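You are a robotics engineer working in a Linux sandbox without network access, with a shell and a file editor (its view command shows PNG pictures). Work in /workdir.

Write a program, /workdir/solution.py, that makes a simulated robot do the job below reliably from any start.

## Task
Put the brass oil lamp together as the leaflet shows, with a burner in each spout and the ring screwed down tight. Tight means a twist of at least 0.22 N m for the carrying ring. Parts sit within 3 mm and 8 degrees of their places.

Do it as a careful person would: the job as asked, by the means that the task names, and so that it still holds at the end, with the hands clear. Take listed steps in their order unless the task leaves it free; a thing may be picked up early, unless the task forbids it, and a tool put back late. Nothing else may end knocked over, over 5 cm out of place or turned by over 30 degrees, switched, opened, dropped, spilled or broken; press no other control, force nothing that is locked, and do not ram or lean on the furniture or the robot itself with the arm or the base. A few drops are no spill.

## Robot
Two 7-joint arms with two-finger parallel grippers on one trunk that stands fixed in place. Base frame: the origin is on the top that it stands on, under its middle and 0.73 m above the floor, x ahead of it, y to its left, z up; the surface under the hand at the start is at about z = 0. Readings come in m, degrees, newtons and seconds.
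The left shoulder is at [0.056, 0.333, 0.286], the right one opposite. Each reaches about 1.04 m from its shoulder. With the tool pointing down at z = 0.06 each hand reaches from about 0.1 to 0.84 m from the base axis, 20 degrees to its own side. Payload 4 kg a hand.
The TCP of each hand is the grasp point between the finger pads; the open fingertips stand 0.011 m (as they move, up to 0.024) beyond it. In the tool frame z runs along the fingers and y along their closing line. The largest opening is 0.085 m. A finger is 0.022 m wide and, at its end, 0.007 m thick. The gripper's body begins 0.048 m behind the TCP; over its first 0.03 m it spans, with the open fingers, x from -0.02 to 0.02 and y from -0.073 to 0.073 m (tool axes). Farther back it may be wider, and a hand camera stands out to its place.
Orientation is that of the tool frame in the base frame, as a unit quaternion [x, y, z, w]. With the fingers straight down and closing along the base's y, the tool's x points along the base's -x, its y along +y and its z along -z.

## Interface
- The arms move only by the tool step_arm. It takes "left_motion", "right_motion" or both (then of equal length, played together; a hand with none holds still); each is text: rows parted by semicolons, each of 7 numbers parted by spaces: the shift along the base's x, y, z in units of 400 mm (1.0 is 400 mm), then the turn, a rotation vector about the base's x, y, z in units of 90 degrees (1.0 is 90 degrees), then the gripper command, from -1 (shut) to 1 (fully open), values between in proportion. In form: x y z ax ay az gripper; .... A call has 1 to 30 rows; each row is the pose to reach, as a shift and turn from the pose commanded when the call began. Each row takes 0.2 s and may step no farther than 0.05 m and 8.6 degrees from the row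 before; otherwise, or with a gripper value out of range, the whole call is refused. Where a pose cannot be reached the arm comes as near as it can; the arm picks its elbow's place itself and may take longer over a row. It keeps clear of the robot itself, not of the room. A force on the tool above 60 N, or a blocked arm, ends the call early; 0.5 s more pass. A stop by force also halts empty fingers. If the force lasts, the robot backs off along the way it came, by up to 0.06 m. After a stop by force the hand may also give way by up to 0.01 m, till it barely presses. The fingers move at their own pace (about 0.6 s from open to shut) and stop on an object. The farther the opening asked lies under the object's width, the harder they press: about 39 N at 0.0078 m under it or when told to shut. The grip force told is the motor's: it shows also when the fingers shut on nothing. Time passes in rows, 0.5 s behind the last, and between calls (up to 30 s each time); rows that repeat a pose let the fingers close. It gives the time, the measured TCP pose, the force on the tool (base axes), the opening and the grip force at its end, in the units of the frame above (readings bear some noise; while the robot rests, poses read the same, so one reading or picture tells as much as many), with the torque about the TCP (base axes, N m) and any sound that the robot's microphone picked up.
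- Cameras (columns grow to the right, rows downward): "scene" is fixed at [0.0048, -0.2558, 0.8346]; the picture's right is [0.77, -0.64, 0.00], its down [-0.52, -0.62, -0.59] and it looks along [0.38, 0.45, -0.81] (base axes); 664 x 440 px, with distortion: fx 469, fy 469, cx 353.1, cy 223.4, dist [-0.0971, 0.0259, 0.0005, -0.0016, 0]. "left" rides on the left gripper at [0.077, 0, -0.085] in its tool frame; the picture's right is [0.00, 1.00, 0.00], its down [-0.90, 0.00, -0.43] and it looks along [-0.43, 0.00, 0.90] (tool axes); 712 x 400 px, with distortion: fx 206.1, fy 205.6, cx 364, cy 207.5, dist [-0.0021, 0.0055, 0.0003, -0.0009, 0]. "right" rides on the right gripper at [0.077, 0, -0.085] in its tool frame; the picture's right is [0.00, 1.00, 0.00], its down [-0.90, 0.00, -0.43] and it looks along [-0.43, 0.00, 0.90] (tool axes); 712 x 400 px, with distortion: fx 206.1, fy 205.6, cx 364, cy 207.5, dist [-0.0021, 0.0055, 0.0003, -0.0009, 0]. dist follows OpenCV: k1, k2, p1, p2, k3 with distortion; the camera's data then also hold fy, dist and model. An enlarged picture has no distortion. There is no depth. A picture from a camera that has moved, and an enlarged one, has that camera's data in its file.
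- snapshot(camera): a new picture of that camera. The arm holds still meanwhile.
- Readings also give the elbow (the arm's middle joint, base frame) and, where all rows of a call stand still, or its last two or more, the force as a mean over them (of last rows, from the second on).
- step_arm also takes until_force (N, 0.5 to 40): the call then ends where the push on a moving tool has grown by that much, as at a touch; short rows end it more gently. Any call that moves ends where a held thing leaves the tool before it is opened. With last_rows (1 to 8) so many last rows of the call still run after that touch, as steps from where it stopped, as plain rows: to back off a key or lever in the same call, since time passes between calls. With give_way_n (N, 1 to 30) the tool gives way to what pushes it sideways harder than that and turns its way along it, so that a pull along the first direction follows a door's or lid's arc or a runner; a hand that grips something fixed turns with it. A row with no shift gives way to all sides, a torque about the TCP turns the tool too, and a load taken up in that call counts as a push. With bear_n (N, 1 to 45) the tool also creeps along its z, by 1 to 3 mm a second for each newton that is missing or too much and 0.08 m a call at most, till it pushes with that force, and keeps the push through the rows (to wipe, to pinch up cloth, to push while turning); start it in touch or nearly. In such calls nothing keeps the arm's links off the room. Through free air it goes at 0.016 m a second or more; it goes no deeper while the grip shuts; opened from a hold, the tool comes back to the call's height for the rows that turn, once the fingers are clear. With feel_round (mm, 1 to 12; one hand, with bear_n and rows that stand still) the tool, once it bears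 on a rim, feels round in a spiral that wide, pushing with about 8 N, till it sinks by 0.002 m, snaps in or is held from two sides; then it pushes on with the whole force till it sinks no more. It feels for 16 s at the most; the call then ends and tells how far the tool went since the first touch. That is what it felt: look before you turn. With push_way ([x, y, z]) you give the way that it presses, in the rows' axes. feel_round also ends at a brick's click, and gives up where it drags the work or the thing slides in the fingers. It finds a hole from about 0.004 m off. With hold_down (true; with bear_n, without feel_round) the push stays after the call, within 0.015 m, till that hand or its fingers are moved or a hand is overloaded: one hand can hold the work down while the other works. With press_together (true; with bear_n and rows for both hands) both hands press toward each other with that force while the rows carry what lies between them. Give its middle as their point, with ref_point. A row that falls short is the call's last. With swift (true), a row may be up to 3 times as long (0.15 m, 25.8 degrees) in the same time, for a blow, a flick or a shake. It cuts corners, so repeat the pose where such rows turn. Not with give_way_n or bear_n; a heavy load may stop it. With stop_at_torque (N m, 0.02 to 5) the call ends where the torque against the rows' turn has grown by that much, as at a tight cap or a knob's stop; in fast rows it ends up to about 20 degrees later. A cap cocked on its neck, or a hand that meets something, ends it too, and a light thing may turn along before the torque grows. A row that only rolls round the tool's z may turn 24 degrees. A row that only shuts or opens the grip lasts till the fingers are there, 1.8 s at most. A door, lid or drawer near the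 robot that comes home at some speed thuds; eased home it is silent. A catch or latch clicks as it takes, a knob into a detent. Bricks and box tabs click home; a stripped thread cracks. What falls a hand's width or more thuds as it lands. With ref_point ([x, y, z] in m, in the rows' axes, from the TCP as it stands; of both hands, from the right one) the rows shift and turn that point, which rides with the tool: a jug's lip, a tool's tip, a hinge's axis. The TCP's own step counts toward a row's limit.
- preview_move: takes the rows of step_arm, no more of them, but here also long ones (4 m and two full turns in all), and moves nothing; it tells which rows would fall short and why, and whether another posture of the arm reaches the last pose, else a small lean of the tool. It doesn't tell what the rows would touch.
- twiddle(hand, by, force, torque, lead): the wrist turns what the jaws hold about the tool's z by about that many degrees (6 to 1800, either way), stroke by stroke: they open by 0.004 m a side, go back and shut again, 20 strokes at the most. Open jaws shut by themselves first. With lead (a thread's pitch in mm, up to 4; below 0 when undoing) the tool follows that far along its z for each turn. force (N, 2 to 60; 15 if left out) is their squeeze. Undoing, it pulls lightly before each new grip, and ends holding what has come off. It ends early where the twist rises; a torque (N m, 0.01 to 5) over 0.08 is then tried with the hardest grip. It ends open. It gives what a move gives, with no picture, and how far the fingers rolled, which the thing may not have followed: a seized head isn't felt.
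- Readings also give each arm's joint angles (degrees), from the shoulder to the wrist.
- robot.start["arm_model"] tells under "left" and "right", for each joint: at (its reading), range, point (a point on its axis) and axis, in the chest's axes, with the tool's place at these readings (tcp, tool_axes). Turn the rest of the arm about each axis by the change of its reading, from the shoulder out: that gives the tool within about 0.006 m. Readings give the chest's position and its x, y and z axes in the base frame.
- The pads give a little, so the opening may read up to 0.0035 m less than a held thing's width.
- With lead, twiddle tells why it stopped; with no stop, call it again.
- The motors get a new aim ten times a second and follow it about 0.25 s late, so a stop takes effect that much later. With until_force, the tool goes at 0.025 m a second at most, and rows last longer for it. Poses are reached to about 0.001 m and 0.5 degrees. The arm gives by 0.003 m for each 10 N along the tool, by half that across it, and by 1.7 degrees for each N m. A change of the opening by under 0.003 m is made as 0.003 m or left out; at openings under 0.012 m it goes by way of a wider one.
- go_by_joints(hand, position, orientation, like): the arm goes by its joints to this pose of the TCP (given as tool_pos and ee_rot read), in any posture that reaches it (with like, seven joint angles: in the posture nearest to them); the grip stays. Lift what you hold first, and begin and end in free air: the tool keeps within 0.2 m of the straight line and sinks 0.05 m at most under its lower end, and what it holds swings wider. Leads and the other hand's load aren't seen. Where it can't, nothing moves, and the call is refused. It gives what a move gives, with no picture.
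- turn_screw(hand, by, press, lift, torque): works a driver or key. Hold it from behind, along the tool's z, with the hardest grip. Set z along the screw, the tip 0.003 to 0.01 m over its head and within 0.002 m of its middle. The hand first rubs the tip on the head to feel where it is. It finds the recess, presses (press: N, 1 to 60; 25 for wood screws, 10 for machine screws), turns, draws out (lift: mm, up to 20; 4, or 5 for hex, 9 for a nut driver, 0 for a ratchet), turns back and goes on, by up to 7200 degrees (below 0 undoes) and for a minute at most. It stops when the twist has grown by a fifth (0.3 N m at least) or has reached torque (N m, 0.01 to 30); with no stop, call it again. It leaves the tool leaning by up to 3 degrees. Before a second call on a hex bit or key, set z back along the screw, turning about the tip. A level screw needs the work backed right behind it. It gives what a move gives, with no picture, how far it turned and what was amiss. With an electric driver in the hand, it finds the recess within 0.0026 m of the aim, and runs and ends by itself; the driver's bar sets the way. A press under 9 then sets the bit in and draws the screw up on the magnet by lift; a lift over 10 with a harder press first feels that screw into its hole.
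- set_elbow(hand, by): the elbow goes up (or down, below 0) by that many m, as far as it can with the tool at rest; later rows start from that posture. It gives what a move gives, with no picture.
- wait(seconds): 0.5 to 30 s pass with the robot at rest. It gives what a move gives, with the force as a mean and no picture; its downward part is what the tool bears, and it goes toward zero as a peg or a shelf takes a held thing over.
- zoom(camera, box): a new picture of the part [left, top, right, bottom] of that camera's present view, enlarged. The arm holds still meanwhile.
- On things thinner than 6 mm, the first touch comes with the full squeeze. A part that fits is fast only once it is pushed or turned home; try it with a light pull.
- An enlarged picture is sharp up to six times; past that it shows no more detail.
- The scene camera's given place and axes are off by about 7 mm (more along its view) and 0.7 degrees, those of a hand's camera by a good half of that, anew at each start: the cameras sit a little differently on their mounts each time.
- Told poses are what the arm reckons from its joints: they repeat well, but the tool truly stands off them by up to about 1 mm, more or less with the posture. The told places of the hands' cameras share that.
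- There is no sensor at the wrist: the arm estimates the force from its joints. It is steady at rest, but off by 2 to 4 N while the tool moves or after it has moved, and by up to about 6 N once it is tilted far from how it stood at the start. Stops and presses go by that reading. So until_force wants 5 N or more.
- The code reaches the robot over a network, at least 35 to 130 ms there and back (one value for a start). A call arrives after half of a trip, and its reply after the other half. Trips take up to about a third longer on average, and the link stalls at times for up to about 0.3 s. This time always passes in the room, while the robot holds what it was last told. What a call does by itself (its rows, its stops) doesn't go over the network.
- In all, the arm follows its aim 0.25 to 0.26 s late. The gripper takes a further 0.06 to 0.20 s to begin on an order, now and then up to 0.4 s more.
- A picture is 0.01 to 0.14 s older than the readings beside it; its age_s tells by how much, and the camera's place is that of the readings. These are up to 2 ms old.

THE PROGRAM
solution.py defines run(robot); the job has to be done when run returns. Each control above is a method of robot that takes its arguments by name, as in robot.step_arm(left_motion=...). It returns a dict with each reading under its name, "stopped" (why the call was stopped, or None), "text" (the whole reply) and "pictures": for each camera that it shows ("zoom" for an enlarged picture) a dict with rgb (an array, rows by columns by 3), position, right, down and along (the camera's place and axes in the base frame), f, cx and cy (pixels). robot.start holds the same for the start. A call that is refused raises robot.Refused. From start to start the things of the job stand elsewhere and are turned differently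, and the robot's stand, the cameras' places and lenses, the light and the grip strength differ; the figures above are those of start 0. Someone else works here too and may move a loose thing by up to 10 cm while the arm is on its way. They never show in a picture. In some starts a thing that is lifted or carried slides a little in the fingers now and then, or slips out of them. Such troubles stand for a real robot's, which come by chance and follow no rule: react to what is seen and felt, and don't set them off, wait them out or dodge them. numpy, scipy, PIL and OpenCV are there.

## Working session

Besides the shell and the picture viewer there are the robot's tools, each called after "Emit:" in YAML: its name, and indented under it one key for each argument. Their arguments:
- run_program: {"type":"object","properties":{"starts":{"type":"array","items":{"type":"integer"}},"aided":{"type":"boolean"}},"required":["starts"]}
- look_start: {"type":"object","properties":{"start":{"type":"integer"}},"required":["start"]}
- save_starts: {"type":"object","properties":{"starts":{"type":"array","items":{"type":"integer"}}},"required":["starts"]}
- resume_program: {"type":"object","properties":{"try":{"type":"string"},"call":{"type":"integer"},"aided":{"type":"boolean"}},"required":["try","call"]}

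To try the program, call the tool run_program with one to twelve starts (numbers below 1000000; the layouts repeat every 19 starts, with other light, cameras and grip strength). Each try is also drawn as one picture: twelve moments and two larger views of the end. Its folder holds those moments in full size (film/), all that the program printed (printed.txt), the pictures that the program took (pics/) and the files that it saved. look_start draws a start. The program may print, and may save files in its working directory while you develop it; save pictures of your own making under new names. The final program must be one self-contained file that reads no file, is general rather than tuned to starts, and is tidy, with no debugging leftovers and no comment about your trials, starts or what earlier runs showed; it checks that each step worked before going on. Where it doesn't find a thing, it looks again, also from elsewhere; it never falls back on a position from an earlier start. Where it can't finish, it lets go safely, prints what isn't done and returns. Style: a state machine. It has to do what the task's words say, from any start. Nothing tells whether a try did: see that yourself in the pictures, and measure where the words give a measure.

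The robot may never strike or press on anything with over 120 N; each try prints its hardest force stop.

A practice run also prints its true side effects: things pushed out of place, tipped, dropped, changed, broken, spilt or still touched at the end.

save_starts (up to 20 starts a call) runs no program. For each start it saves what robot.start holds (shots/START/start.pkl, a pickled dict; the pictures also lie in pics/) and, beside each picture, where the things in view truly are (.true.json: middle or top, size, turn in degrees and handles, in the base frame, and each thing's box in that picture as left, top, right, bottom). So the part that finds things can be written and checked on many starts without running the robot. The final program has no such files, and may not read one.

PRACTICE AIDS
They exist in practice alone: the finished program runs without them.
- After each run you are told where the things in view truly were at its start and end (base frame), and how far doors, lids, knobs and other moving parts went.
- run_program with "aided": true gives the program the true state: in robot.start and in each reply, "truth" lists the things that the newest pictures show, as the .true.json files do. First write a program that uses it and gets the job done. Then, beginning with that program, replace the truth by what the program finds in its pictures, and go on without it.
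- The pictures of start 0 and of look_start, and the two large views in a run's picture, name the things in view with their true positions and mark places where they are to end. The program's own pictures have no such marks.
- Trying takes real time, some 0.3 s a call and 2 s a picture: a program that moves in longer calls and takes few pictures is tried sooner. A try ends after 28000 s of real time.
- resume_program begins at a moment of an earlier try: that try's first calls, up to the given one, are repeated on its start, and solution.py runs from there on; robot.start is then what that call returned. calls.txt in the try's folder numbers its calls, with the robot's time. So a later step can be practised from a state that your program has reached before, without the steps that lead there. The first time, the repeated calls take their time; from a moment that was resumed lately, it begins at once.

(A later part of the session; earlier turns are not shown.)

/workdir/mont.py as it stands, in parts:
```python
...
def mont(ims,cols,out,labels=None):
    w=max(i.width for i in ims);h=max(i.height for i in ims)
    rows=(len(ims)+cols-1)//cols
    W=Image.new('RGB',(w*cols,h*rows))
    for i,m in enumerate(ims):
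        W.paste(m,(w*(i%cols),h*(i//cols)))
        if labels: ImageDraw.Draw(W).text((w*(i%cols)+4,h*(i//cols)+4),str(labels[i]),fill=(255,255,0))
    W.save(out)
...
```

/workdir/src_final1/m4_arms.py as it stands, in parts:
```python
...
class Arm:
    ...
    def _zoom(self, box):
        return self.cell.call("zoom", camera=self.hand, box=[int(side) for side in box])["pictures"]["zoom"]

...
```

Emit:
run_program:
  starts: [103,104,105,106,107,108]
  aided: false

```text
start 103: the program ran to its end; ended at 1058 s after 588 calls; force stops 0; side effects: none; picture: runs/051_start103/film.png
truly, at the start (base frame, m): lamp foot middle [0.379, -0.13, 0.111], turned 112.0 degrees; lamp font middle [0.296, 0.099, 0.039], turned -127.0 degrees; wick burner middle [0.285, -0.308, 0.023], turned -90.0 degrees; wick burner middle [0.173, -0.368, 0.017], turned 58.0 degrees; wick burner middle [0.281, -0.259, 0.008], turned 1.0 degrees; wick burner middle [0.343, -0.524, 0.017], turned 140.0 degrees; font dome middle [0.502, 0.118, 0.036], turned -119.0 degrees; shade holder middle [0.486, -0.472, 0.022], turned -133.0 degrees; carrying ring middle [0.309, -0.363, 0.024], turned 111.0 degrees; burner board middle [0.385, -0.36, 0.013], turned -90.0 degrees; lamp leaflet middle [0.606, -0.15, 0.133], turned -90.0 degrees; pegged board middle [0.385, 0.06, 0.013], turned -90.0 degrees
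truly, at the end (base frame, m): lamp foot middle [0.379, -0.13, 0.111], turned 112.0 degrees; lamp font middle [0.38, -0.13, 0.123], turned -90.0 degrees; wick burner middle [0.38, -0.195, 0.141], turned -128.0 degrees; wick burner middle [0.314, -0.13, 0.141], turned 146.0 degrees; wick burner middle [0.38, -0.064, 0.141], turned -56.0 degrees; wick burner middle [0.445, -0.13, 0.141], turned -133.0 degrees; font dome middle [0.38, -0.13, 0.166], turned 175.0 degrees; shade holder middle [0.379, -0.13, 0.21], turned 0.0 degrees; carrying ring middle [0.379, -0.13, 0.241], turned -35.0 degrees

start 104: the program ran to its end; ended at 1114 s after 601 calls; force stops 0; side effects: none; picture: runs/051_start104/film.png
truly, at the start (base frame, m): lamp foot middle [0.319, 0.1, 0.111], turned -60.0 degrees; lamp font middle [0.269, 0.377, 0.039], turned 125.0 degrees; wick burner middle [0.231, -0.058, 0.023], turned -90.0 degrees; wick burner middle [0.15, -0.06, 0.017], turned -65.0 degrees; wick burner middle [0.312, 0.018, 0.008], turned -14.0 degrees; wick burner middle [0.322, -0.255, 0.017], turned 173.0 degrees; font dome middle [0.416, 0.31, 0.036], turned -90.0 degrees; shade holder middle [0.418, -0.205, 0.031], turned 38.0 degrees; carrying ring middle [0.374, -0.105, 0.024], turned -151.0 degrees; lamp leaflet middle [0.552, 0.1, 0.133], turned -90.0 degrees; burner board middle [0.331, -0.11, 0.013], turned -90.0 degrees; pegged board middle [0.33, 0.31, 0.013], turned -90.0 degrees
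truly, at the end (base frame, m): lamp foot middle [0.319, 0.101, 0.111], turned -60.0 degrees; lamp font middle [0.319, 0.1, 0.123], turned 8.0 degrees; wick burner middle [0.328, 0.035, 0.141], turned -59.0 degrees; wick burner middle [0.254, 0.091, 0.141], turned -22.0 degrees; wick burner middle [0.31, 0.165, 0.141], turned -127.0 degrees; wick burner middle [0.384, 0.109, 0.141], turned -162.0 degrees; font dome middle [0.319, 0.101, 0.166], turned -140.0 degrees; shade holder middle [0.319, 0.101, 0.21], turned 98.0 degrees; carrying ring middle [0.319, 0.101, 0.241], turned -18.0 degrees

start 105: the program ran to its end; ended at 1118 s after 570 calls; force stops 0; side effects: none; picture: runs/051_start105/film.png
truly, at the start (base frame, m): lamp foot middle [0.405, -0.082, 0.111], turned -88.0 degrees; lamp font middle [0.322, 0.132, 0.039], turned -32.0 degrees; wick burner middle [0.285, -0.208, 0.023], turned -90.0 degrees; wick burner middle [0.18, -0.307, 0.017], turned 128.0 degrees; wick burner middle [0.235, -0.185, 0.008], turned -89.0 degrees; wick burner middle [0.34, -0.26, 0.023], turned -90.0 degrees; font dome middle [0.521, 0.256, 0.028], turned -180.0 degrees; shade holder middle [0.445, -0.26, 0.04], turned -90.0 degrees; carrying ring middle [0.361, -0.349, 0.015], turned -106.0 degrees; lamp leaflet middle [0.606, -0.05, 0.133], turned -90.0 degrees; burner board middle [0.385, -0.26, 0.013], turned -90.0 degrees; pegged board middle [0.385, 0.16, 0.013], turned -90.0 degrees
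truly, at the end (base frame, m): lamp foot middle [0.406, -0.081, 0.111], turned -88.0 degrees; lamp font middle [0.405, -0.081, 0.123], turned 7.0 degrees; wick burner middle [0.413, -0.147, 0.141], turned -137.0 degrees; wick burner middle [0.339, -0.09, 0.141], turned 55.0 degrees; wick burner middle [0.47, -0.074, 0.141], turned 3.0 degrees; wick burner middle [0.397, -0.016, 0.141], turned -116.0 degrees; font dome middle [0.406, -0.082, 0.166], turned 116.0 degrees; shade holder middle [0.406, -0.081, 0.21], turned -84.0 degrees; carrying ring middle [0.406, -0.081, 0.241], turned 152.0 degrees

start 106: the program ran to its end; ended at 1303 s after 690 calls; force stops 0; side effects: none; picture: runs/051_start106/film.png
truly, at the start (base frame, m): lamp foot middle [0.404, 0.143, 0.111], turned -20.0 degrees; lamp font middle [0.297, 0.419, 0.039], turned 71.0 degrees; wick burner middle [0.251, 0.021, 0.017], turned 139.0 degrees; wick burner middle [0.185, -0.024, 0.017], turned -45.0 degrees; wick burner middle [0.32, 0.062, 0.008], turned -171.0 degrees; wick burner middle [0.3, -0.201, 0.017], turned 51.0 degrees; font dome middle [0.45, 0.319, 0.036], turned -23.0 degrees; shade holder middle [0.405, -0.035, 0.04], turned 79.0 degrees; carrying ring middle [0.435, -0.171, 0.008], turned -149.0 degrees; burner board middle [0.385, -0.06, 0.013], turned -90.0 degrees; pegged board middle [0.385, 0.36, 0.013], turned -90.0 degrees; lamp leaflet middle [0.606, 0.15, 0.133], turned -90.0 degrees
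truly, at the end (base frame, m): lamp foot middle [0.405, 0.144, 0.111], turned -21.0 degrees; lamp font middle [0.406, 0.145, 0.123], turned -39.0 degrees; wick burner middle [0.447, 0.196, 0.141], turned 173.0 degrees; wick burner middle [0.456, 0.103, 0.141], turned 27.0 degrees; wick burner middle [0.364, 0.094, 0.141], turned 114.0 degrees; wick burner middle [0.354, 0.186, 0.141], turned 145.0 degrees; font dome middle [0.405, 0.145, 0.166], turned -65.0 degrees; shade holder middle [0.405, 0.144, 0.21], turned 51.0 degrees; carrying ring middle [0.405, 0.144, 0.241], turned -13.0 degrees

start 107: the program ran to its end; ended at 1179 s after 611 calls; force stops 0; side effects: none; picture: runs/051_start107/film.png
truly, at the start (base frame, m): lamp foot middle [0.397, 0.125, 0.111], turned 12.0 degrees; lamp font middle [0.337, 0.358, 0.039], turned 108.0 degrees; wick burner middle [0.293, 0.002, 0.008], turned 12.0 degrees; wick burner middle [0.205, -0.174, 0.017], turned 19.0 degrees; wick burner middle [0.34, -0.058, 0.023], turned -90.0 degrees; wick burner middle [0.34, -0.11, 0.023], turned -90.0 degrees; font dome middle [0.47, 0.31, 0.036], turned -90.0 degrees; shade holder middle [0.419, -0.212, 0.029], turned -28.0 degrees; carrying ring middle [0.305, -0.248, 0.008], turned -40.0 degrees; lamp leaflet middle [0.606, 0.1, 0.133], turned -90.0 degrees; pegged board middle [0.385, 0.31, 0.013], turned -90.0 degrees; burner board middle [0.385, -0.11, 0.013], turned -90.0 degrees
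truly, at the end (base frame, m): lamp foot middle [0.397, 0.126, 0.111], turned 12.0 degrees; lamp font middle [0.397, 0.126, 0.123], turned 111.0 degrees; wick burner middle [0.421, 0.065, 0.141], turned 5.0 degrees; wick burner middle [0.373, 0.188, 0.141], turned 70.0 degrees; wick burner middle [0.458, 0.151, 0.141], turned -72.0 degrees; wick burner middle [0.336, 0.103, 0.141], turned -65.0 degrees; font dome middle [0.397, 0.126, 0.166], turned -124.0 degrees; shade holder middle [0.397, 0.126, 0.21], turned 21.0 degrees; carrying ring middle [0.397, 0.126, 0.241], turned 174.0 degrees

start 108: the program ran to its end; ended at 1016 s after 542 calls; force stops 0; side effects: none; picture: runs/051_start108/film.png
truly, at the start (base frame, m): lamp foot middle [0.396, 0.146, 0.111], turned -40.0 degrees; lamp font middle [0.296, 0.385, 0.039], turned -28.0 degrees; wick burner middle [0.285, -0.008, 0.023], turned -90.0 degrees; wick burner middle [0.17, -0.117, 0.017], turned -65.0 degrees; wick burner middle [0.431, 0.028, 0.017], turned 91.0 degrees; wick burner middle [0.309, -0.173, 0.017], turned -93.0 degrees; font dome middle [0.456, 0.396, 0.036], turned 31.0 degrees; shade holder middle [0.422, -0.109, 0.04], turned 8.0 degrees; carrying ring middle [0.359, -0.183, 0.008], turned -137.0 degrees; pegged board middle [0.385, 0.36, 0.013], turned -90.0 degrees; burner board middle [0.385, -0.06, 0.013], turned -90.0 degrees; lamp leaflet middle [0.606, 0.15, 0.133], turned -90.0 degrees
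truly, at the end (base frame, m): lamp foot middle [0.396, 0.147, 0.111], turned -41.0 degrees; lamp font middle [0.397, 0.147, 0.123], turned -158.0 degrees; wick burner middle [0.458, 0.173, 0.141], turned -33.0 degrees; wick burner middle [0.335, 0.123, 0.141], turned -46.0 degrees; wick burner middle [0.422, 0.086, 0.141], turned 108.0 degrees; wick burner middle [0.372, 0.208, 0.141], turned -49.0 degrees; font dome middle [0.396, 0.147, 0.166], turned 38.0 degrees; shade holder middle [0.396, 0.147, 0.21], turned 22.0 degrees; carrying ring middle [0.396, 0.147, 0.241], turned -20.0 degrees
```

View /workdir/runs/051_start106/film.png

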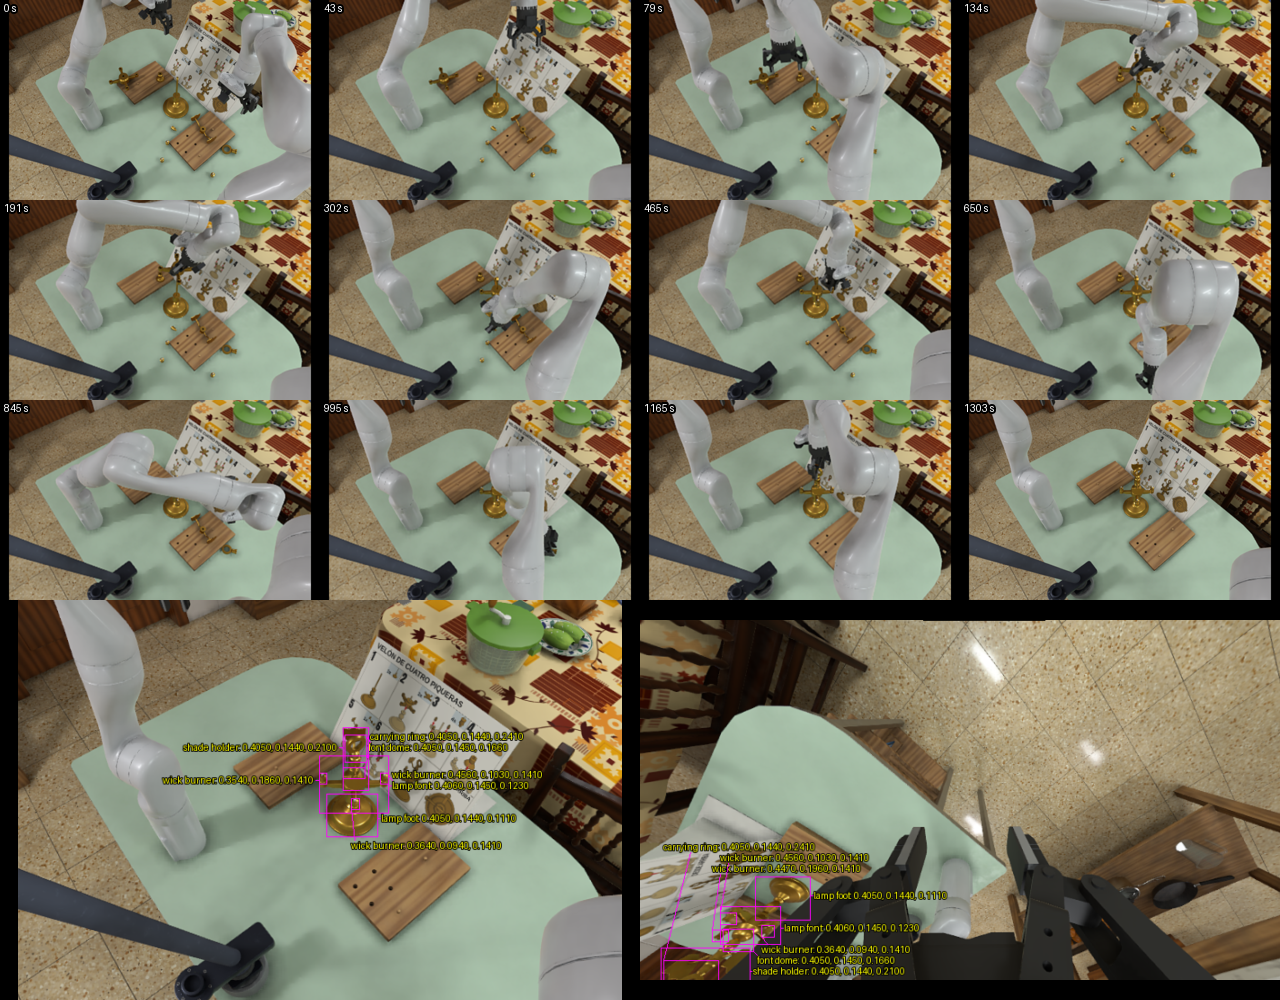

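```bash
cd /workdir; for s in 103 104 105 106 107 108; do echo == $s; ls runs/051_start$s | tr '\n' ' '; echo; cat runs/051_start$s/printed.txt | head; done; tail -40 runs/051_start106/calls.txt | cut -c1-260
```

```text
== 103
calls.txt film film.png pics printed.txt solution.py 
== 104
calls.txt film film.png pics printed.txt solution.py 
== 105
calls.txt film film.png pics printed.txt solution.py 
== 106
calls.txt film film.png pics printed.txt solution.py 
== 107
calls.txt film film.png pics printed.txt solution.py 
== 108
calls.txt film film.png pics printed.txt solution.py 
650 1246.5 s step_arm
651 1247.4 s step_arm
652 1248.4 s step_arm
653 1249.3 s step_arm
654 1250.2 s step_arm
655 1251.2 s step_arm
656 1252.1 s step_arm
657 1253.1 s step_arm
658 1254.0 s step_arm
659 1255.0 s step_arm
660 1255.9 s step_arm
661 1256.8 s step_arm
662 1257.8 s step_arm
663 1258.7 s step_arm
664 1259.7 s step_arm
665 1260.6 s step_arm
666 1261.6 s step_arm
667 1262.5 s step_arm
668 1263.5 s step_arm
669 1264.5 s step_arm
670 1265.4 s step_arm
671 1266.4 s step_arm
672 1267.5 s step_arm
673 1268.5 s step_arm
674 1269.4 s step_arm
675 1270.3 s step_arm
676 1272.1 s step_arm
677 1274.6 s step_arm
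678 1277.1 s step_arm
679 1277.2 s zoom
680 1278.8 s step_arm
681 1278.9 s zoom
682 1285.7 s step_arm
683 1287.4 s step_arm
684 1287.4 s zoom
685 1289.0 s step_arm
686 1289.0 s zoom
687 1294.6 s step_arm
688 1296.1 s step_arm
689 1302.7 s step_arm
```

Emit:
run_program:
  starts: [109,110,111,112,113,114,115]
  aided: false

```text
start 109: the program ran to its end; ended at 1358 s after 779 calls; force stops 0; side effects: none; picture: runs/052_start109/film.png
truly, at the start (base frame, m): lamp foot middle [0.318, -0.09, 0.111], turned 108.0 degrees; lamp font middle [0.25, 0.15, 0.039], turned -118.0 degrees; wick burner middle [0.235, -0.258, 0.023], turned -90.0 degrees; wick burner middle [0.179, -0.308, 0.017], turned 28.0 degrees; wick burner middle [0.29, -0.258, 0.023], turned -90.0 degrees; wick burner middle [0.29, -0.31, 0.023], turned -90.0 degrees; font dome middle [0.436, 0.21, 0.028], turned 175.0 degrees; shade holder middle [0.395, -0.31, 0.04], turned -90.0 degrees; carrying ring middle [0.269, -0.418, 0.012], turned -130.0 degrees; lamp leaflet middle [0.556, -0.1, 0.133], turned -90.0 degrees; burner board middle [0.335, -0.31, 0.013], turned -90.0 degrees; pegged board middle [0.335, 0.11, 0.013], turned -90.0 degrees
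truly, at the end (base frame, m): lamp foot middle [0.318, -0.093, 0.111], turned 111.0 degrees; lamp font middle [0.319, -0.093, 0.123], turned -105.0 degrees; wick burner middle [0.382, -0.11, 0.141], turned -168.0 degrees; wick burner middle [0.255, -0.076, 0.141], turned 139.0 degrees; wick burner middle [0.301, -0.157, 0.141], turned -105.0 degrees; wick burner middle [0.336, -0.029, 0.141], turned 126.0 degrees; font dome middle [0.318, -0.093, 0.166], turned 75.0 degrees; shade holder middle [0.318, -0.093, 0.21], turned -16.0 degrees; carrying ring middle [0.318, -0.093, 0.241], turned -26.0 degrees

start 110: the program ran to its end; ended at 1346 s after 670 calls; force stops 0; side effects: none; picture: runs/052_start110/film.png
truly, at the start (base frame, m): lamp foot middle [0.392, -0.122, 0.111], turned 9.0 degrees; lamp font middle [0.301, 0.109, 0.039], turned -160.0 degrees; wick burner middle [0.285, -0.308, 0.023], turned -90.0 degrees; wick burner middle [0.247, -0.383, 0.017], turned -140.0 degrees; wick burner middle [0.371, -0.238, 0.008], turned 177.0 degrees; wick burner middle [0.297, -0.502, 0.017], turned -26.0 degrees; font dome middle [0.447, 0.2, 0.016], turned 36.0 degrees; shade holder middle [0.435, -0.456, 0.031], turned 38.0 degrees; carrying ring middle [0.345, -0.353, 0.024], turned -156.0 degrees; lamp leaflet middle [0.606, -0.15, 0.133], turned -90.0 degrees; pegged board middle [0.385, 0.06, 0.013], turned -90.0 degrees; burner board middle [0.385, -0.36, 0.013], turned -90.0 degrees
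truly, at the end (base frame, m): lamp foot middle [0.393, -0.123, 0.111], turned 8.0 degrees; lamp font middle [0.393, -0.122, 0.123], turned 149.0 degrees; wick burner middle [0.336, -0.088, 0.141], turned 58.0 degrees; wick burner middle [0.45, -0.156, 0.141], turned 149.0 degrees; wick burner middle [0.359, -0.179, 0.141], turned 158.0 degrees; wick burner middle [0.426, -0.065, 0.141], turned 53.0 degrees; font dome middle [0.392, -0.123, 0.166], turned 102.0 degrees; shade holder middle [0.393, -0.123, 0.21], turned 149.0 degrees; carrying ring middle [0.393, -0.123, 0.241], turned -39.0 degrees

start 111: the program ran to its end; ended at 1114 s after 627 calls; force stops 0; side effects: none; picture: runs/052_start111/film.png
truly, at the start (base frame, m): lamp foot middle [0.329, -0.112, 0.111], turned 14.0 degrees; lamp font middle [0.241, 0.092, 0.039], turned -139.0 degrees; wick burner middle [0.33, -0.22, 0.017], turned 129.0 degrees; wick burner middle [0.152, -0.261, 0.017], turned -28.0 degrees; wick burner middle [0.29, -0.258, 0.023], turned -90.0 degrees; wick burner middle [0.287, -0.469, 0.017], turned 66.0 degrees; font dome middle [0.4, 0.141, 0.036], turned 52.0 degrees; shade holder middle [0.371, -0.329, 0.04], turned 51.0 degrees; carrying ring middle [0.265, -0.36, 0.047], turned 0.0 degrees; lamp leaflet middle [0.556, -0.1, 0.133], turned -90.0 degrees; burner board middle [0.335, -0.31, 0.013], turned -90.0 degrees; pegged board middle [0.335, 0.11, 0.013], turned -90.0 degrees
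truly, at the end (base frame, m): lamp foot middle [0.329, -0.111, 0.111], turned 14.0 degrees; lamp font middle [0.329, -0.111, 0.123], turned -88.0 degrees; wick burner middle [0.394, -0.109, 0.141], turned 122.0 degrees; wick burner middle [0.331, -0.177, 0.141], turned -81.0 degrees; wick burner middle [0.327, -0.045, 0.141], turned -39.0 degrees; wick burner middle [0.263, -0.113, 0.141], turned 154.0 degrees; font dome middle [0.329, -0.112, 0.166], turned -4.0 degrees; shade holder middle [0.329, -0.111, 0.21], turned 92.0 degrees; carrying ring middle [0.329, -0.111, 0.241], turned 164.0 degrees

start 112: the program ran to its end; ended at 1081 s after 565 calls; force stops 0; side effects: none; picture: runs/052_start112/film.png
truly, at the start (base frame, m): lamp foot middle [0.392, -0.071, 0.111], turned 17.0 degrees; lamp font middle [0.334, 0.188, 0.039], turned -88.0 degrees; wick burner middle [0.216, -0.193, 0.008], turned 90.0 degrees; wick burner middle [0.198, -0.314, 0.017], turned 152.0 degrees; wick burner middle [0.341, -0.211, 0.023], turned -89.0 degrees; wick burner middle [0.35, -0.363, 0.017], turned -149.0 degrees; font dome middle [0.486, 0.224, 0.036], turned -22.0 degrees; shade holder middle [0.409, -0.365, 0.031], turned 82.0 degrees; carrying ring middle [0.298, -0.367, 0.008], turned -84.0 degrees; burner board middle [0.386, -0.262, 0.013], turned -89.0 degrees; lamp leaflet middle [0.604, -0.048, 0.133], turned -89.0 degrees; pegged board middle [0.378, 0.158, 0.013], turned -89.0 degrees
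truly, at the end (base frame, m): lamp foot middle [0.393, -0.07, 0.111], turned 16.0 degrees; lamp font middle [0.393, -0.07, 0.123], turned -66.0 degrees; wick burner middle [0.453, -0.043, 0.141], turned 136.0 degrees; wick burner middle [0.419, -0.13, 0.141], turned 100.0 degrees; wick burner middle [0.367, -0.009, 0.141], turned -51.0 degrees; wick burner middle [0.332, -0.095, 0.141], turned -82.0 degrees; font dome middle [0.393, -0.07, 0.166], turned -66.0 degrees; shade holder middle [0.393, -0.07, 0.21], turned 112.0 degrees; carrying ring middle [0.393, -0.07, 0.241], turned -45.0 degrees

start 113: the program ran to its end; ended at 1211 s after 626 calls; force stops 0; side effects: none; picture: runs/052_start113/film.png
truly, at the start (base frame, m): lamp foot middle [0.296, -0.132, 0.111], turned 100.0 degrees; lamp font middle [0.246, 0.105, 0.039], turned -53.0 degrees; wick burner middle [0.235, -0.258, 0.023], turned -90.0 degrees; wick burner middle [0.124, -0.28, 0.017], turned -157.0 degrees; wick burner middle [0.29, -0.258, 0.023], turned -90.0 degrees; wick burner middle [0.279, -0.461, 0.017], turned -106.0 degrees; font dome middle [0.43, 0.184, 0.036], turned -112.0 degrees; shade holder middle [0.344, -0.375, 0.04], turned -176.0 degrees; carrying ring middle [0.291, -0.307, 0.024], turned -172.0 degrees; lamp leaflet middle [0.556, -0.1, 0.133], turned -90.0 degrees; burner board middle [0.335, -0.31, 0.013], turned -90.0 degrees; pegged board middle [0.335, 0.11, 0.013], turned -90.0 degrees
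truly, at the end (base frame, m): lamp foot middle [0.297, -0.132, 0.111], turned 100.0 degrees; lamp font middle [0.297, -0.131, 0.123], turned -8.0 degrees; wick burner middle [0.306, -0.066, 0.141], turned -73.0 degrees; wick burner middle [0.288, -0.196, 0.141], turned 80.0 degrees; wick burner middle [0.231, -0.123, 0.141], turned 86.0 degrees; wick burner middle [0.362, -0.139, 0.141], turned -4.0 degrees; font dome middle [0.297, -0.132, 0.166], turned -129.0 degrees; shade holder middle [0.296, -0.131, 0.21], turned -98.0 degrees; carrying ring middle [0.297, -0.132, 0.241], turned -26.0 degrees

start 114: the program ran to its end; ended at 1033 s after 553 calls; force stops 0; side effects: none; picture: runs/052_start114/film.png
truly, at the start (base frame, m): lamp foot middle [0.395, 0.141, 0.111], turned -68.0 degrees; lamp font middle [0.315, 0.383, 0.039], turned -50.0 degrees; wick burner middle [0.387, 0.028, 0.017], turned -94.0 degrees; wick burner middle [0.167, -0.033, 0.017], turned 49.0 degrees; wick burner middle [0.34, -0.008, 0.023], turned -90.0 degrees; wick burner middle [0.34, -0.06, 0.023], turned -90.0 degrees; font dome middle [0.503, 0.41, 0.036], turned 105.0 degrees; shade holder middle [0.395, -0.09, 0.04], turned 93.0 degrees; carrying ring middle [0.301, -0.157, 0.013], turned 84.0 degrees; burner board middle [0.385, -0.06, 0.013], turned -90.0 degrees; pegged board middle [0.385, 0.36, 0.013], turned -90.0 degrees; lamp leaflet middle [0.606, 0.15, 0.133], turned -90.0 degrees
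truly, at the end (base frame, m): lamp foot middle [0.396, 0.141, 0.111], turned -68.0 degrees; lamp font middle [0.396, 0.142, 0.123], turned -61.0 degrees; wick burner middle [0.363, 0.199, 0.141], turned -71.0 degrees; wick burner middle [0.453, 0.174, 0.141], turned 124.0 degrees; wick burner middle [0.339, 0.109, 0.141], turned -53.0 degrees; wick burner middle [0.428, 0.084, 0.141], turned -66.0 degrees; font dome middle [0.396, 0.142, 0.166], turned 67.0 degrees; shade holder middle [0.396, 0.142, 0.21], turned 119.0 degrees; carrying ring middle [0.396, 0.141, 0.241], turned -6.0 degrees

start 115: the program ran to its end; ended at 988 s after 534 calls; force stops 0; side effects: none; picture: runs/052_start115/film.png
truly, at the start (base frame, m): lamp foot middle [0.355, -0.141, 0.111], turned -131.0 degrees; lamp font middle [0.352, 0.16, 0.025], turned -166.0 degrees; wick burner middle [0.285, -0.308, 0.023], turned -90.0 degrees; wick burner middle [0.167, -0.327, 0.017], turned 121.0 degrees; wick burner middle [0.34, -0.308, 0.023], turned -90.0 degrees; wick burner middle [0.34, -0.36, 0.023], turned -90.0 degrees; font dome middle [0.479, 0.161, 0.028], turned 121.0 degrees; shade holder middle [0.373, -0.491, 0.024], turned 162.0 degrees; carrying ring middle [0.441, -0.341, 0.024], turned 129.0 degrees; burner board middle [0.385, -0.36, 0.013], turned -90.0 degrees; lamp leaflet middle [0.606, -0.15, 0.133], turned -90.0 degrees; pegged board middle [0.385, 0.06, 0.013], turned -90.0 degrees
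truly, at the end (base frame, m): lamp foot middle [0.356, -0.14, 0.111], turned -131.0 degrees; lamp font middle [0.356, -0.14, 0.123], turned -165.0 degrees; wick burner middle [0.373, -0.204, 0.141], turned -118.0 degrees; wick burner middle [0.292, -0.157, 0.141], turned 83.0 degrees; wick burner middle [0.339, -0.076, 0.141], turned -61.0 degrees; wick burner middle [0.42, -0.123, 0.141], turned -30.0 degrees; font dome middle [0.356, -0.14, 0.166], turned 35.0 degrees; shade holder middle [0.356, -0.14, 0.21], turned -165.0 degrees; carrying ring middle [0.356, -0.14, 0.241], turned -31.0 degrees
```

```bash
cd /workdir; md5sum solution.py final.py runs/05[12]_start*/solution.py | awk '{print $1}' | sort | uniq -c; for d in runs/05[12]_start*; do echo "$d printed=$(wc -c < $d/printed.txt) calls=$(wc -l < $d/calls.txt) pics=$(ls $d/pics | wc -l)"; done; head -30 runs/052_start109/calls.txt; ls runs/052_start109/pics | head -20
```

```text
     15 c454a6169068c34892a3310f3be2acb0
runs/051_start103 printed=0 calls=585 pics=382
runs/051_start104 printed=0 calls=599 pics=364
runs/051_start105 printed=0 calls=570 pics=348
runs/051_start106 printed=0 calls=689 pics=422
runs/051_start107 printed=0 calls=611 pics=394
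runs/051_start108 printed=0 calls=542 pics=318
runs/052_start109 printed=0 calls=779 pics=496
runs/052_start110 printed=0 calls=669 pics=456
runs/052_start111 printed=0 calls=627 pics=422
runs/052_start112 printed=0 calls=565 pics=364
runs/052_start113 printed=0 calls=626 pics=416
runs/052_start114 printed=0 calls=553 pics=348
runs/052_start115 printed=0 calls=534 pics=330
1 1.2 s step_arm
2 3.4 s step_arm
3 6.9 s step_arm
4 13.5 s step_arm
5 15.3 s step_arm
6 16.3 s step_arm
7 18.9 s step_arm
8 18.9 s zoom
9 19.0 s zoom
10 19.0 s zoom
11 19.1 s zoom
12 21.4 s step_arm
13 21.5 s zoom
14 21.5 s zoom
15 21.6 s zoom
16 21.6 s zoom
17 24.3 s step_arm
18 24.3 s zoom
19 27.4 s step_arm
20 27.5 s zoom
21 33.8 s step_arm
22 33.8 s zoom
23 36.1 s step_arm
24 36.2 s zoom
25 38.7 s step_arm
26 38.7 s zoom
27 42.6 s step_arm
28 42.7 s zoom
29 48.0 s step_arm
30 49.0 s step_arm
000_left.json
000_left.png
000_right.json
000_right.png
000_scene.json
000_scene.png
011_zoom.json
011_zoom.png
012_zoom.json
012_zoom.png
013_zoom.json
013_zoom.png
014_zoom.json
014_zoom.png
016_zoom.json
016_zoom.png
017_zoom.json
017_zoom.png
018_zoom.json
018_zoom.png
```

View /workdir/runs/052_start109/film.png

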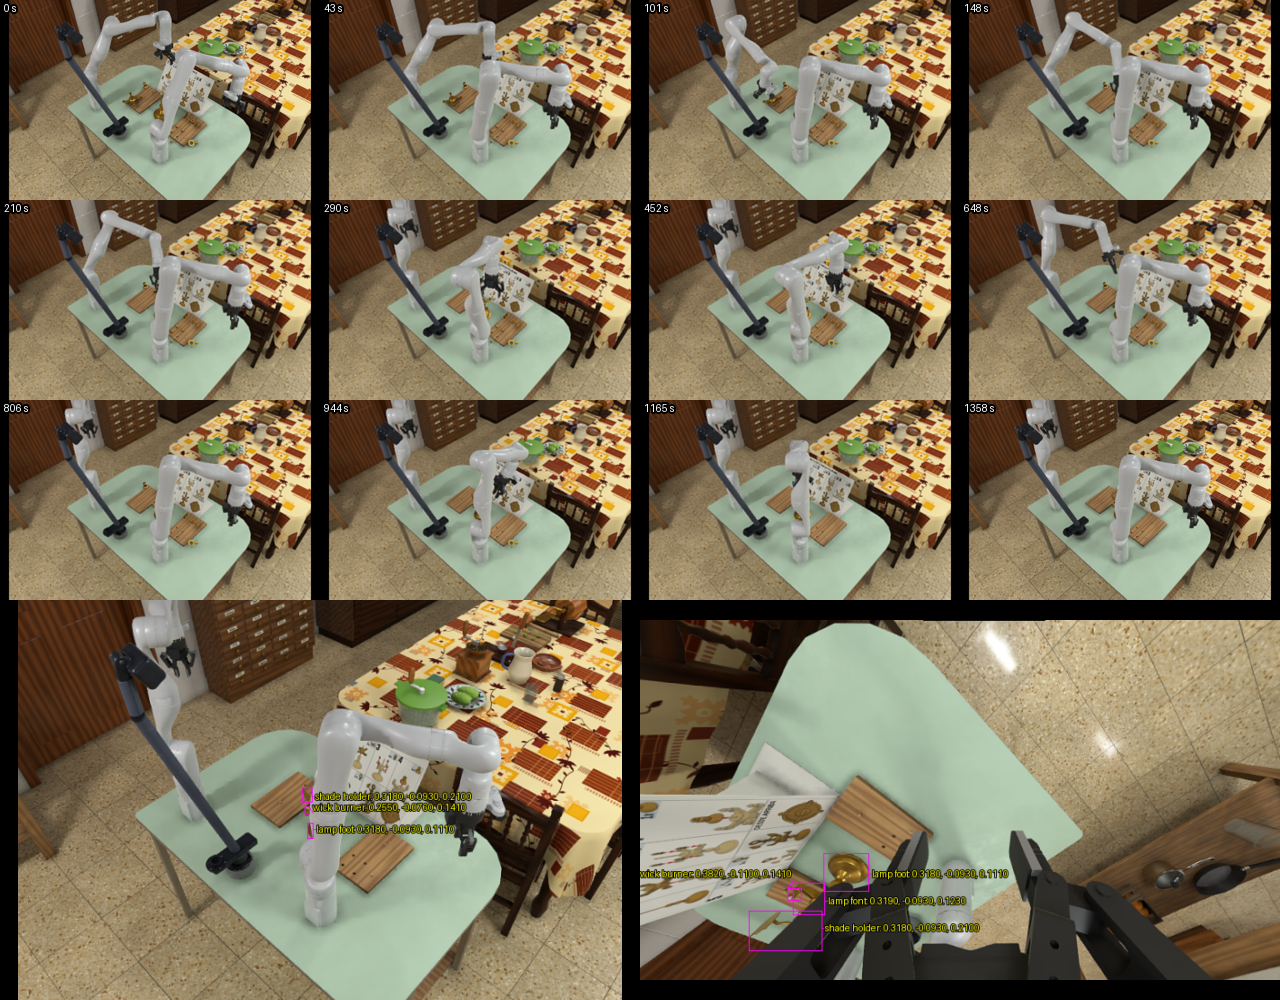

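```bash
cd /workdir && cat > resurveys.py <<'EOF'
import glob,sys
for d in sorted(glob.glob('runs/05[12]_start*')):
    L=[l.split() for l in open(d+'/calls.txt')]
    pan=[];i=0
    while i<len(L)-3:
        if all(L[i+k][3]=='zoom' for k in range(4)): pan.append((int(L[i][0]),float(L[i][1]))); i+=4
        else: i+=1
    groups=[]
    for p in pan[4:]:
        if groups and p[1]-groups[-1][-1][1]<45: groups[-1].append(p)
        else: groups.append([p])
    print(d[-3:],'first survey',[p[1] for p in pan[:4]],'later:',[(g[0],len(g)) for g in groups], 'end',L[-1][1])
EOF
python3 resurveys.py; cat runs/052_start109/pics/011_zoom.json | head -40; cat mont.py
```

```text
103 first survey [18.9, 21.4, 53.9, 56.4] later: [((310, 555.7), 4)] end 1057.6
104 first survey [21.6, 24.4, 54.6, 57.3] later: [] end 1114.4
105 first survey [19.4, 22.1, 60.3, 63.0] later: [] end 1117.7
106 first survey [19.7, 22.3, 53.0, 55.5] later: [((339, 610.8), 4)] end 1302.7
107 first survey [22.0, 24.8, 54.4, 57.0] later: [((405, 772.9), 4)] end 1179.0
108 first survey [26.7, 29.3, 61.1, 63.7] later: [] end 1015.8
109 first survey [18.9, 21.5, 51.6, 54.3] later: [((295, 452.1), 4), ((348, 543.5), 4)] end 1357.6
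110 first survey [21.8, 24.6, 62.2, 64.9] later: [((273, 550.8), 4), ((313, 634.7), 4)] end 1346.2
111 first survey [19.5, 22.0, 52.3, 54.9] later: [((411, 717.5), 4), ((461, 797.3), 4)] end 1113.5
112 first survey [21.5, 24.3, 58.7, 61.8] later: [((188, 369.4), 4)] end 1080.6
113 first survey [20.0, 23.1, 60.5, 63.5] later: [((537, 1071.0), 4)] end 1210.7
114 first survey [22.3, 25.1, 57.5, 60.4] later: [] end 1032.6
115 first survey [19.1, 21.7, 53.9, 56.5] later: [] end 987.9
{"position": [0.4062, 0.3307, 0.5056], "right": [0.0014, -1.0, 0.0011], "down": [-0.9026, -0.0008, 0.4304], "along": [-0.4304, -0.0017, -0.9026], "f": 601.7, "cx": 696.3, "cy": 605.0, "age_s": 0.022}import pickle,sys
from PIL import Image,ImageDraw
def mont(ims,cols,out,labels=None):
    w=max(i.width for i in ims);h=max(i.height for i in ims)
    rows=(len(ims)+cols-1)//cols
    W=Image.new('RGB',(w*cols,h*rows))
    for i,m in enumerate(ims):
        W.paste(m,(w*(i%cols),h*(i//cols)))
        if labels: ImageDraw.Draw(W).text((w*(i%cols)+4,h*(i//cols)+4),str(labels[i]),fill=(255,255,0))
    W.save(out)
if __name__=='__main__':
    cam=sys.argv[1]; ss=list(map(int,sys.argv[3:]))
    ims=[Image.fromarray(pickle.load(open(f'shots/{s}/start.pkl','rb'))['pictures'][cam]['rgb']) for s in ss]
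    mont(ims,3,sys.argv[2],ss)
```

```bash
cd /workdir && cat > before.py <<'EOF'
import glob,sys,os
from PIL import Image
from mont import mont
ev=[(103,310),(106,339),(107,405),(109,295),(109,348),(110,273),(110,313),(111,411),(111,461),(112,188),(113,537)]
def rows(evs,out,n=5):
    ims,labs=[],[]
    for s,c in evs:
        d=glob.glob(f'runs/05[12]_start{s}')[0]
        L={int(l.split()[0]):l.split() for l in open(d+'/calls.txt')}
        zs=[k for k in L if L[k][3]=='zoom']
        files=sorted(glob.glob(d+'/pics/*_zoom.png'),key=lambda f:int(os.path.basename(f).split('_')[0]))
        assert len(zs)==len(files),(len(zs),len(files))
        i=zs.index(c)
        for k in range(i-n,i):
            ims.append(Image.open(files[k]).convert('RGB').resize((356,200))); labs.append(f'{s} call {zs[k]} t={L[zs[k]][1]}')
        print(s,c,' '.join(f"{L[k][1]}{'z' if L[k][3]=='zoom' else '' if L[k][3]=='step_arm' else 'J'}" for k in range(zs[i-n],c+1) if k in L))
    mont(ims,n,out,labs)
rows(ev[:6],'/tmp/b1.png'); rows(ev[6:],'/tmp/b2.png')
EOF
export PYTHONPATH=$PYTHONPATH:/workdir; python3 before.py
```

```text
103 310 518.4z 523.6 527.9 527.9z 530.9 530.9z 533.9 537.4 537.5z 539.5 539.5z 541.1 542.9 544.0 546.1 547.2 549.8 552.3 553.4 555.6 555.7z
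106 339 586.4z 586.4z 589.0 589.1z 591.0 591.0z 592.6 594.4 595.7 598.1 598.1z 601.4 602.5 605.1 606.6 608.0 610.8 610.8z
107 405 731.0z 733.4 733.5z 735.9 736.0z 754.6 758.3 758.4z 760.4 760.5z 763.2 766.6 767.6 772.8 772.9z
109 295 419.5z 421.4 422.7 424.1 427.5 427.5z 429.4 432.0 435.3 435.3z 440.6 440.7z 445.4 445.4z 447.9 449.2 452.0 452.1z
109 348 487.6z 518.7 520.6 520.7z 522.9 522.9z 524.6 524.7z 526.2 528.0 529.3 531.6 531.7z 535.4 536.6 539.1 540.1 541.1 543.5 543.5z
110 273 514.5z 514.9z 516.8 521.7 522.9 525.5 530.4 530.5z 537.3 539.0 539.1z 541.9 542.0z 544.6 546.0 550.7 550.8z
110 313 581.2z 586.5 586.6z 589.0 589.1z 593.9 594.0z 596.2 596.3z 628.9 631.1 632.1 634.6 634.7z
111 411 681.1z 682.9 684.3 686.1 687.3 689.9 692.0 692.0z 694.2 694.2z 696.5 700.0 700.0z 702.0 702.0z 703.6 705.3 706.5 708.4 709.5 712.1 714.6 715.6 717.4 717.5z
111 461 760.8z 763.8 763.8z 765.8 770.1 770.1z 772.1 772.1z 773.7 775.6 777.0 779.3 779.4z 782.6 783.8 786.3 788.8 791.0 792.0 797.2 797.3z
112 188 344.6z 347.8 347.8z 354.6 356.3 356.4z 360.8 360.9z 361.0z 363.6 365.6 366.6 369.4 369.4z
113 537 826.0z 827.8 830.3 831.8 833.2 834.7 836.2 839.7 842.6 844.5 845.3 846.8 848.2 859.0 860.1 862.3 863.4 864.4 865.5 866.5 867.6 868.6 869.7 870.8 871.8 874.1 880.1 881.0 882.4 883.9 889.1 891.4 897.5 898.3 899.7 901.6 909.0 911.1 917.2 918.0 919.6 921.5 928.5 930.4 936.4 937.3 938.8 940.6 948.9 951.0 957.0 957.9 959.3 960.9 970.3 972.2 978.3 979.1 980.6 982.6 989.7 991.7 997.8 998.6 1000.1 1001.7 1003.6 1005.5 1006.3 1007.8 1009.2 1010.3 1012.6 1013.6 1014.6 1015.7 1016.8 1017.8 1018.9 1019.9 1021.0 1022.1 1023.1 1024.2 1025.2 1026.3 1027.3 1028.4 1029.6 1030.7 1031.8 1032.8 1033.8 1034.9 1036.0 1037.0 1038.1 1039.1 1040.2 1041.2 1043.1 1045.8 1049.0 1049.2z 1056.0 1057.8 1058.0z 1059.5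 1059.6z 1062.6 1062.8z 1067.2 1068.3 1070.9 1071.0z
```

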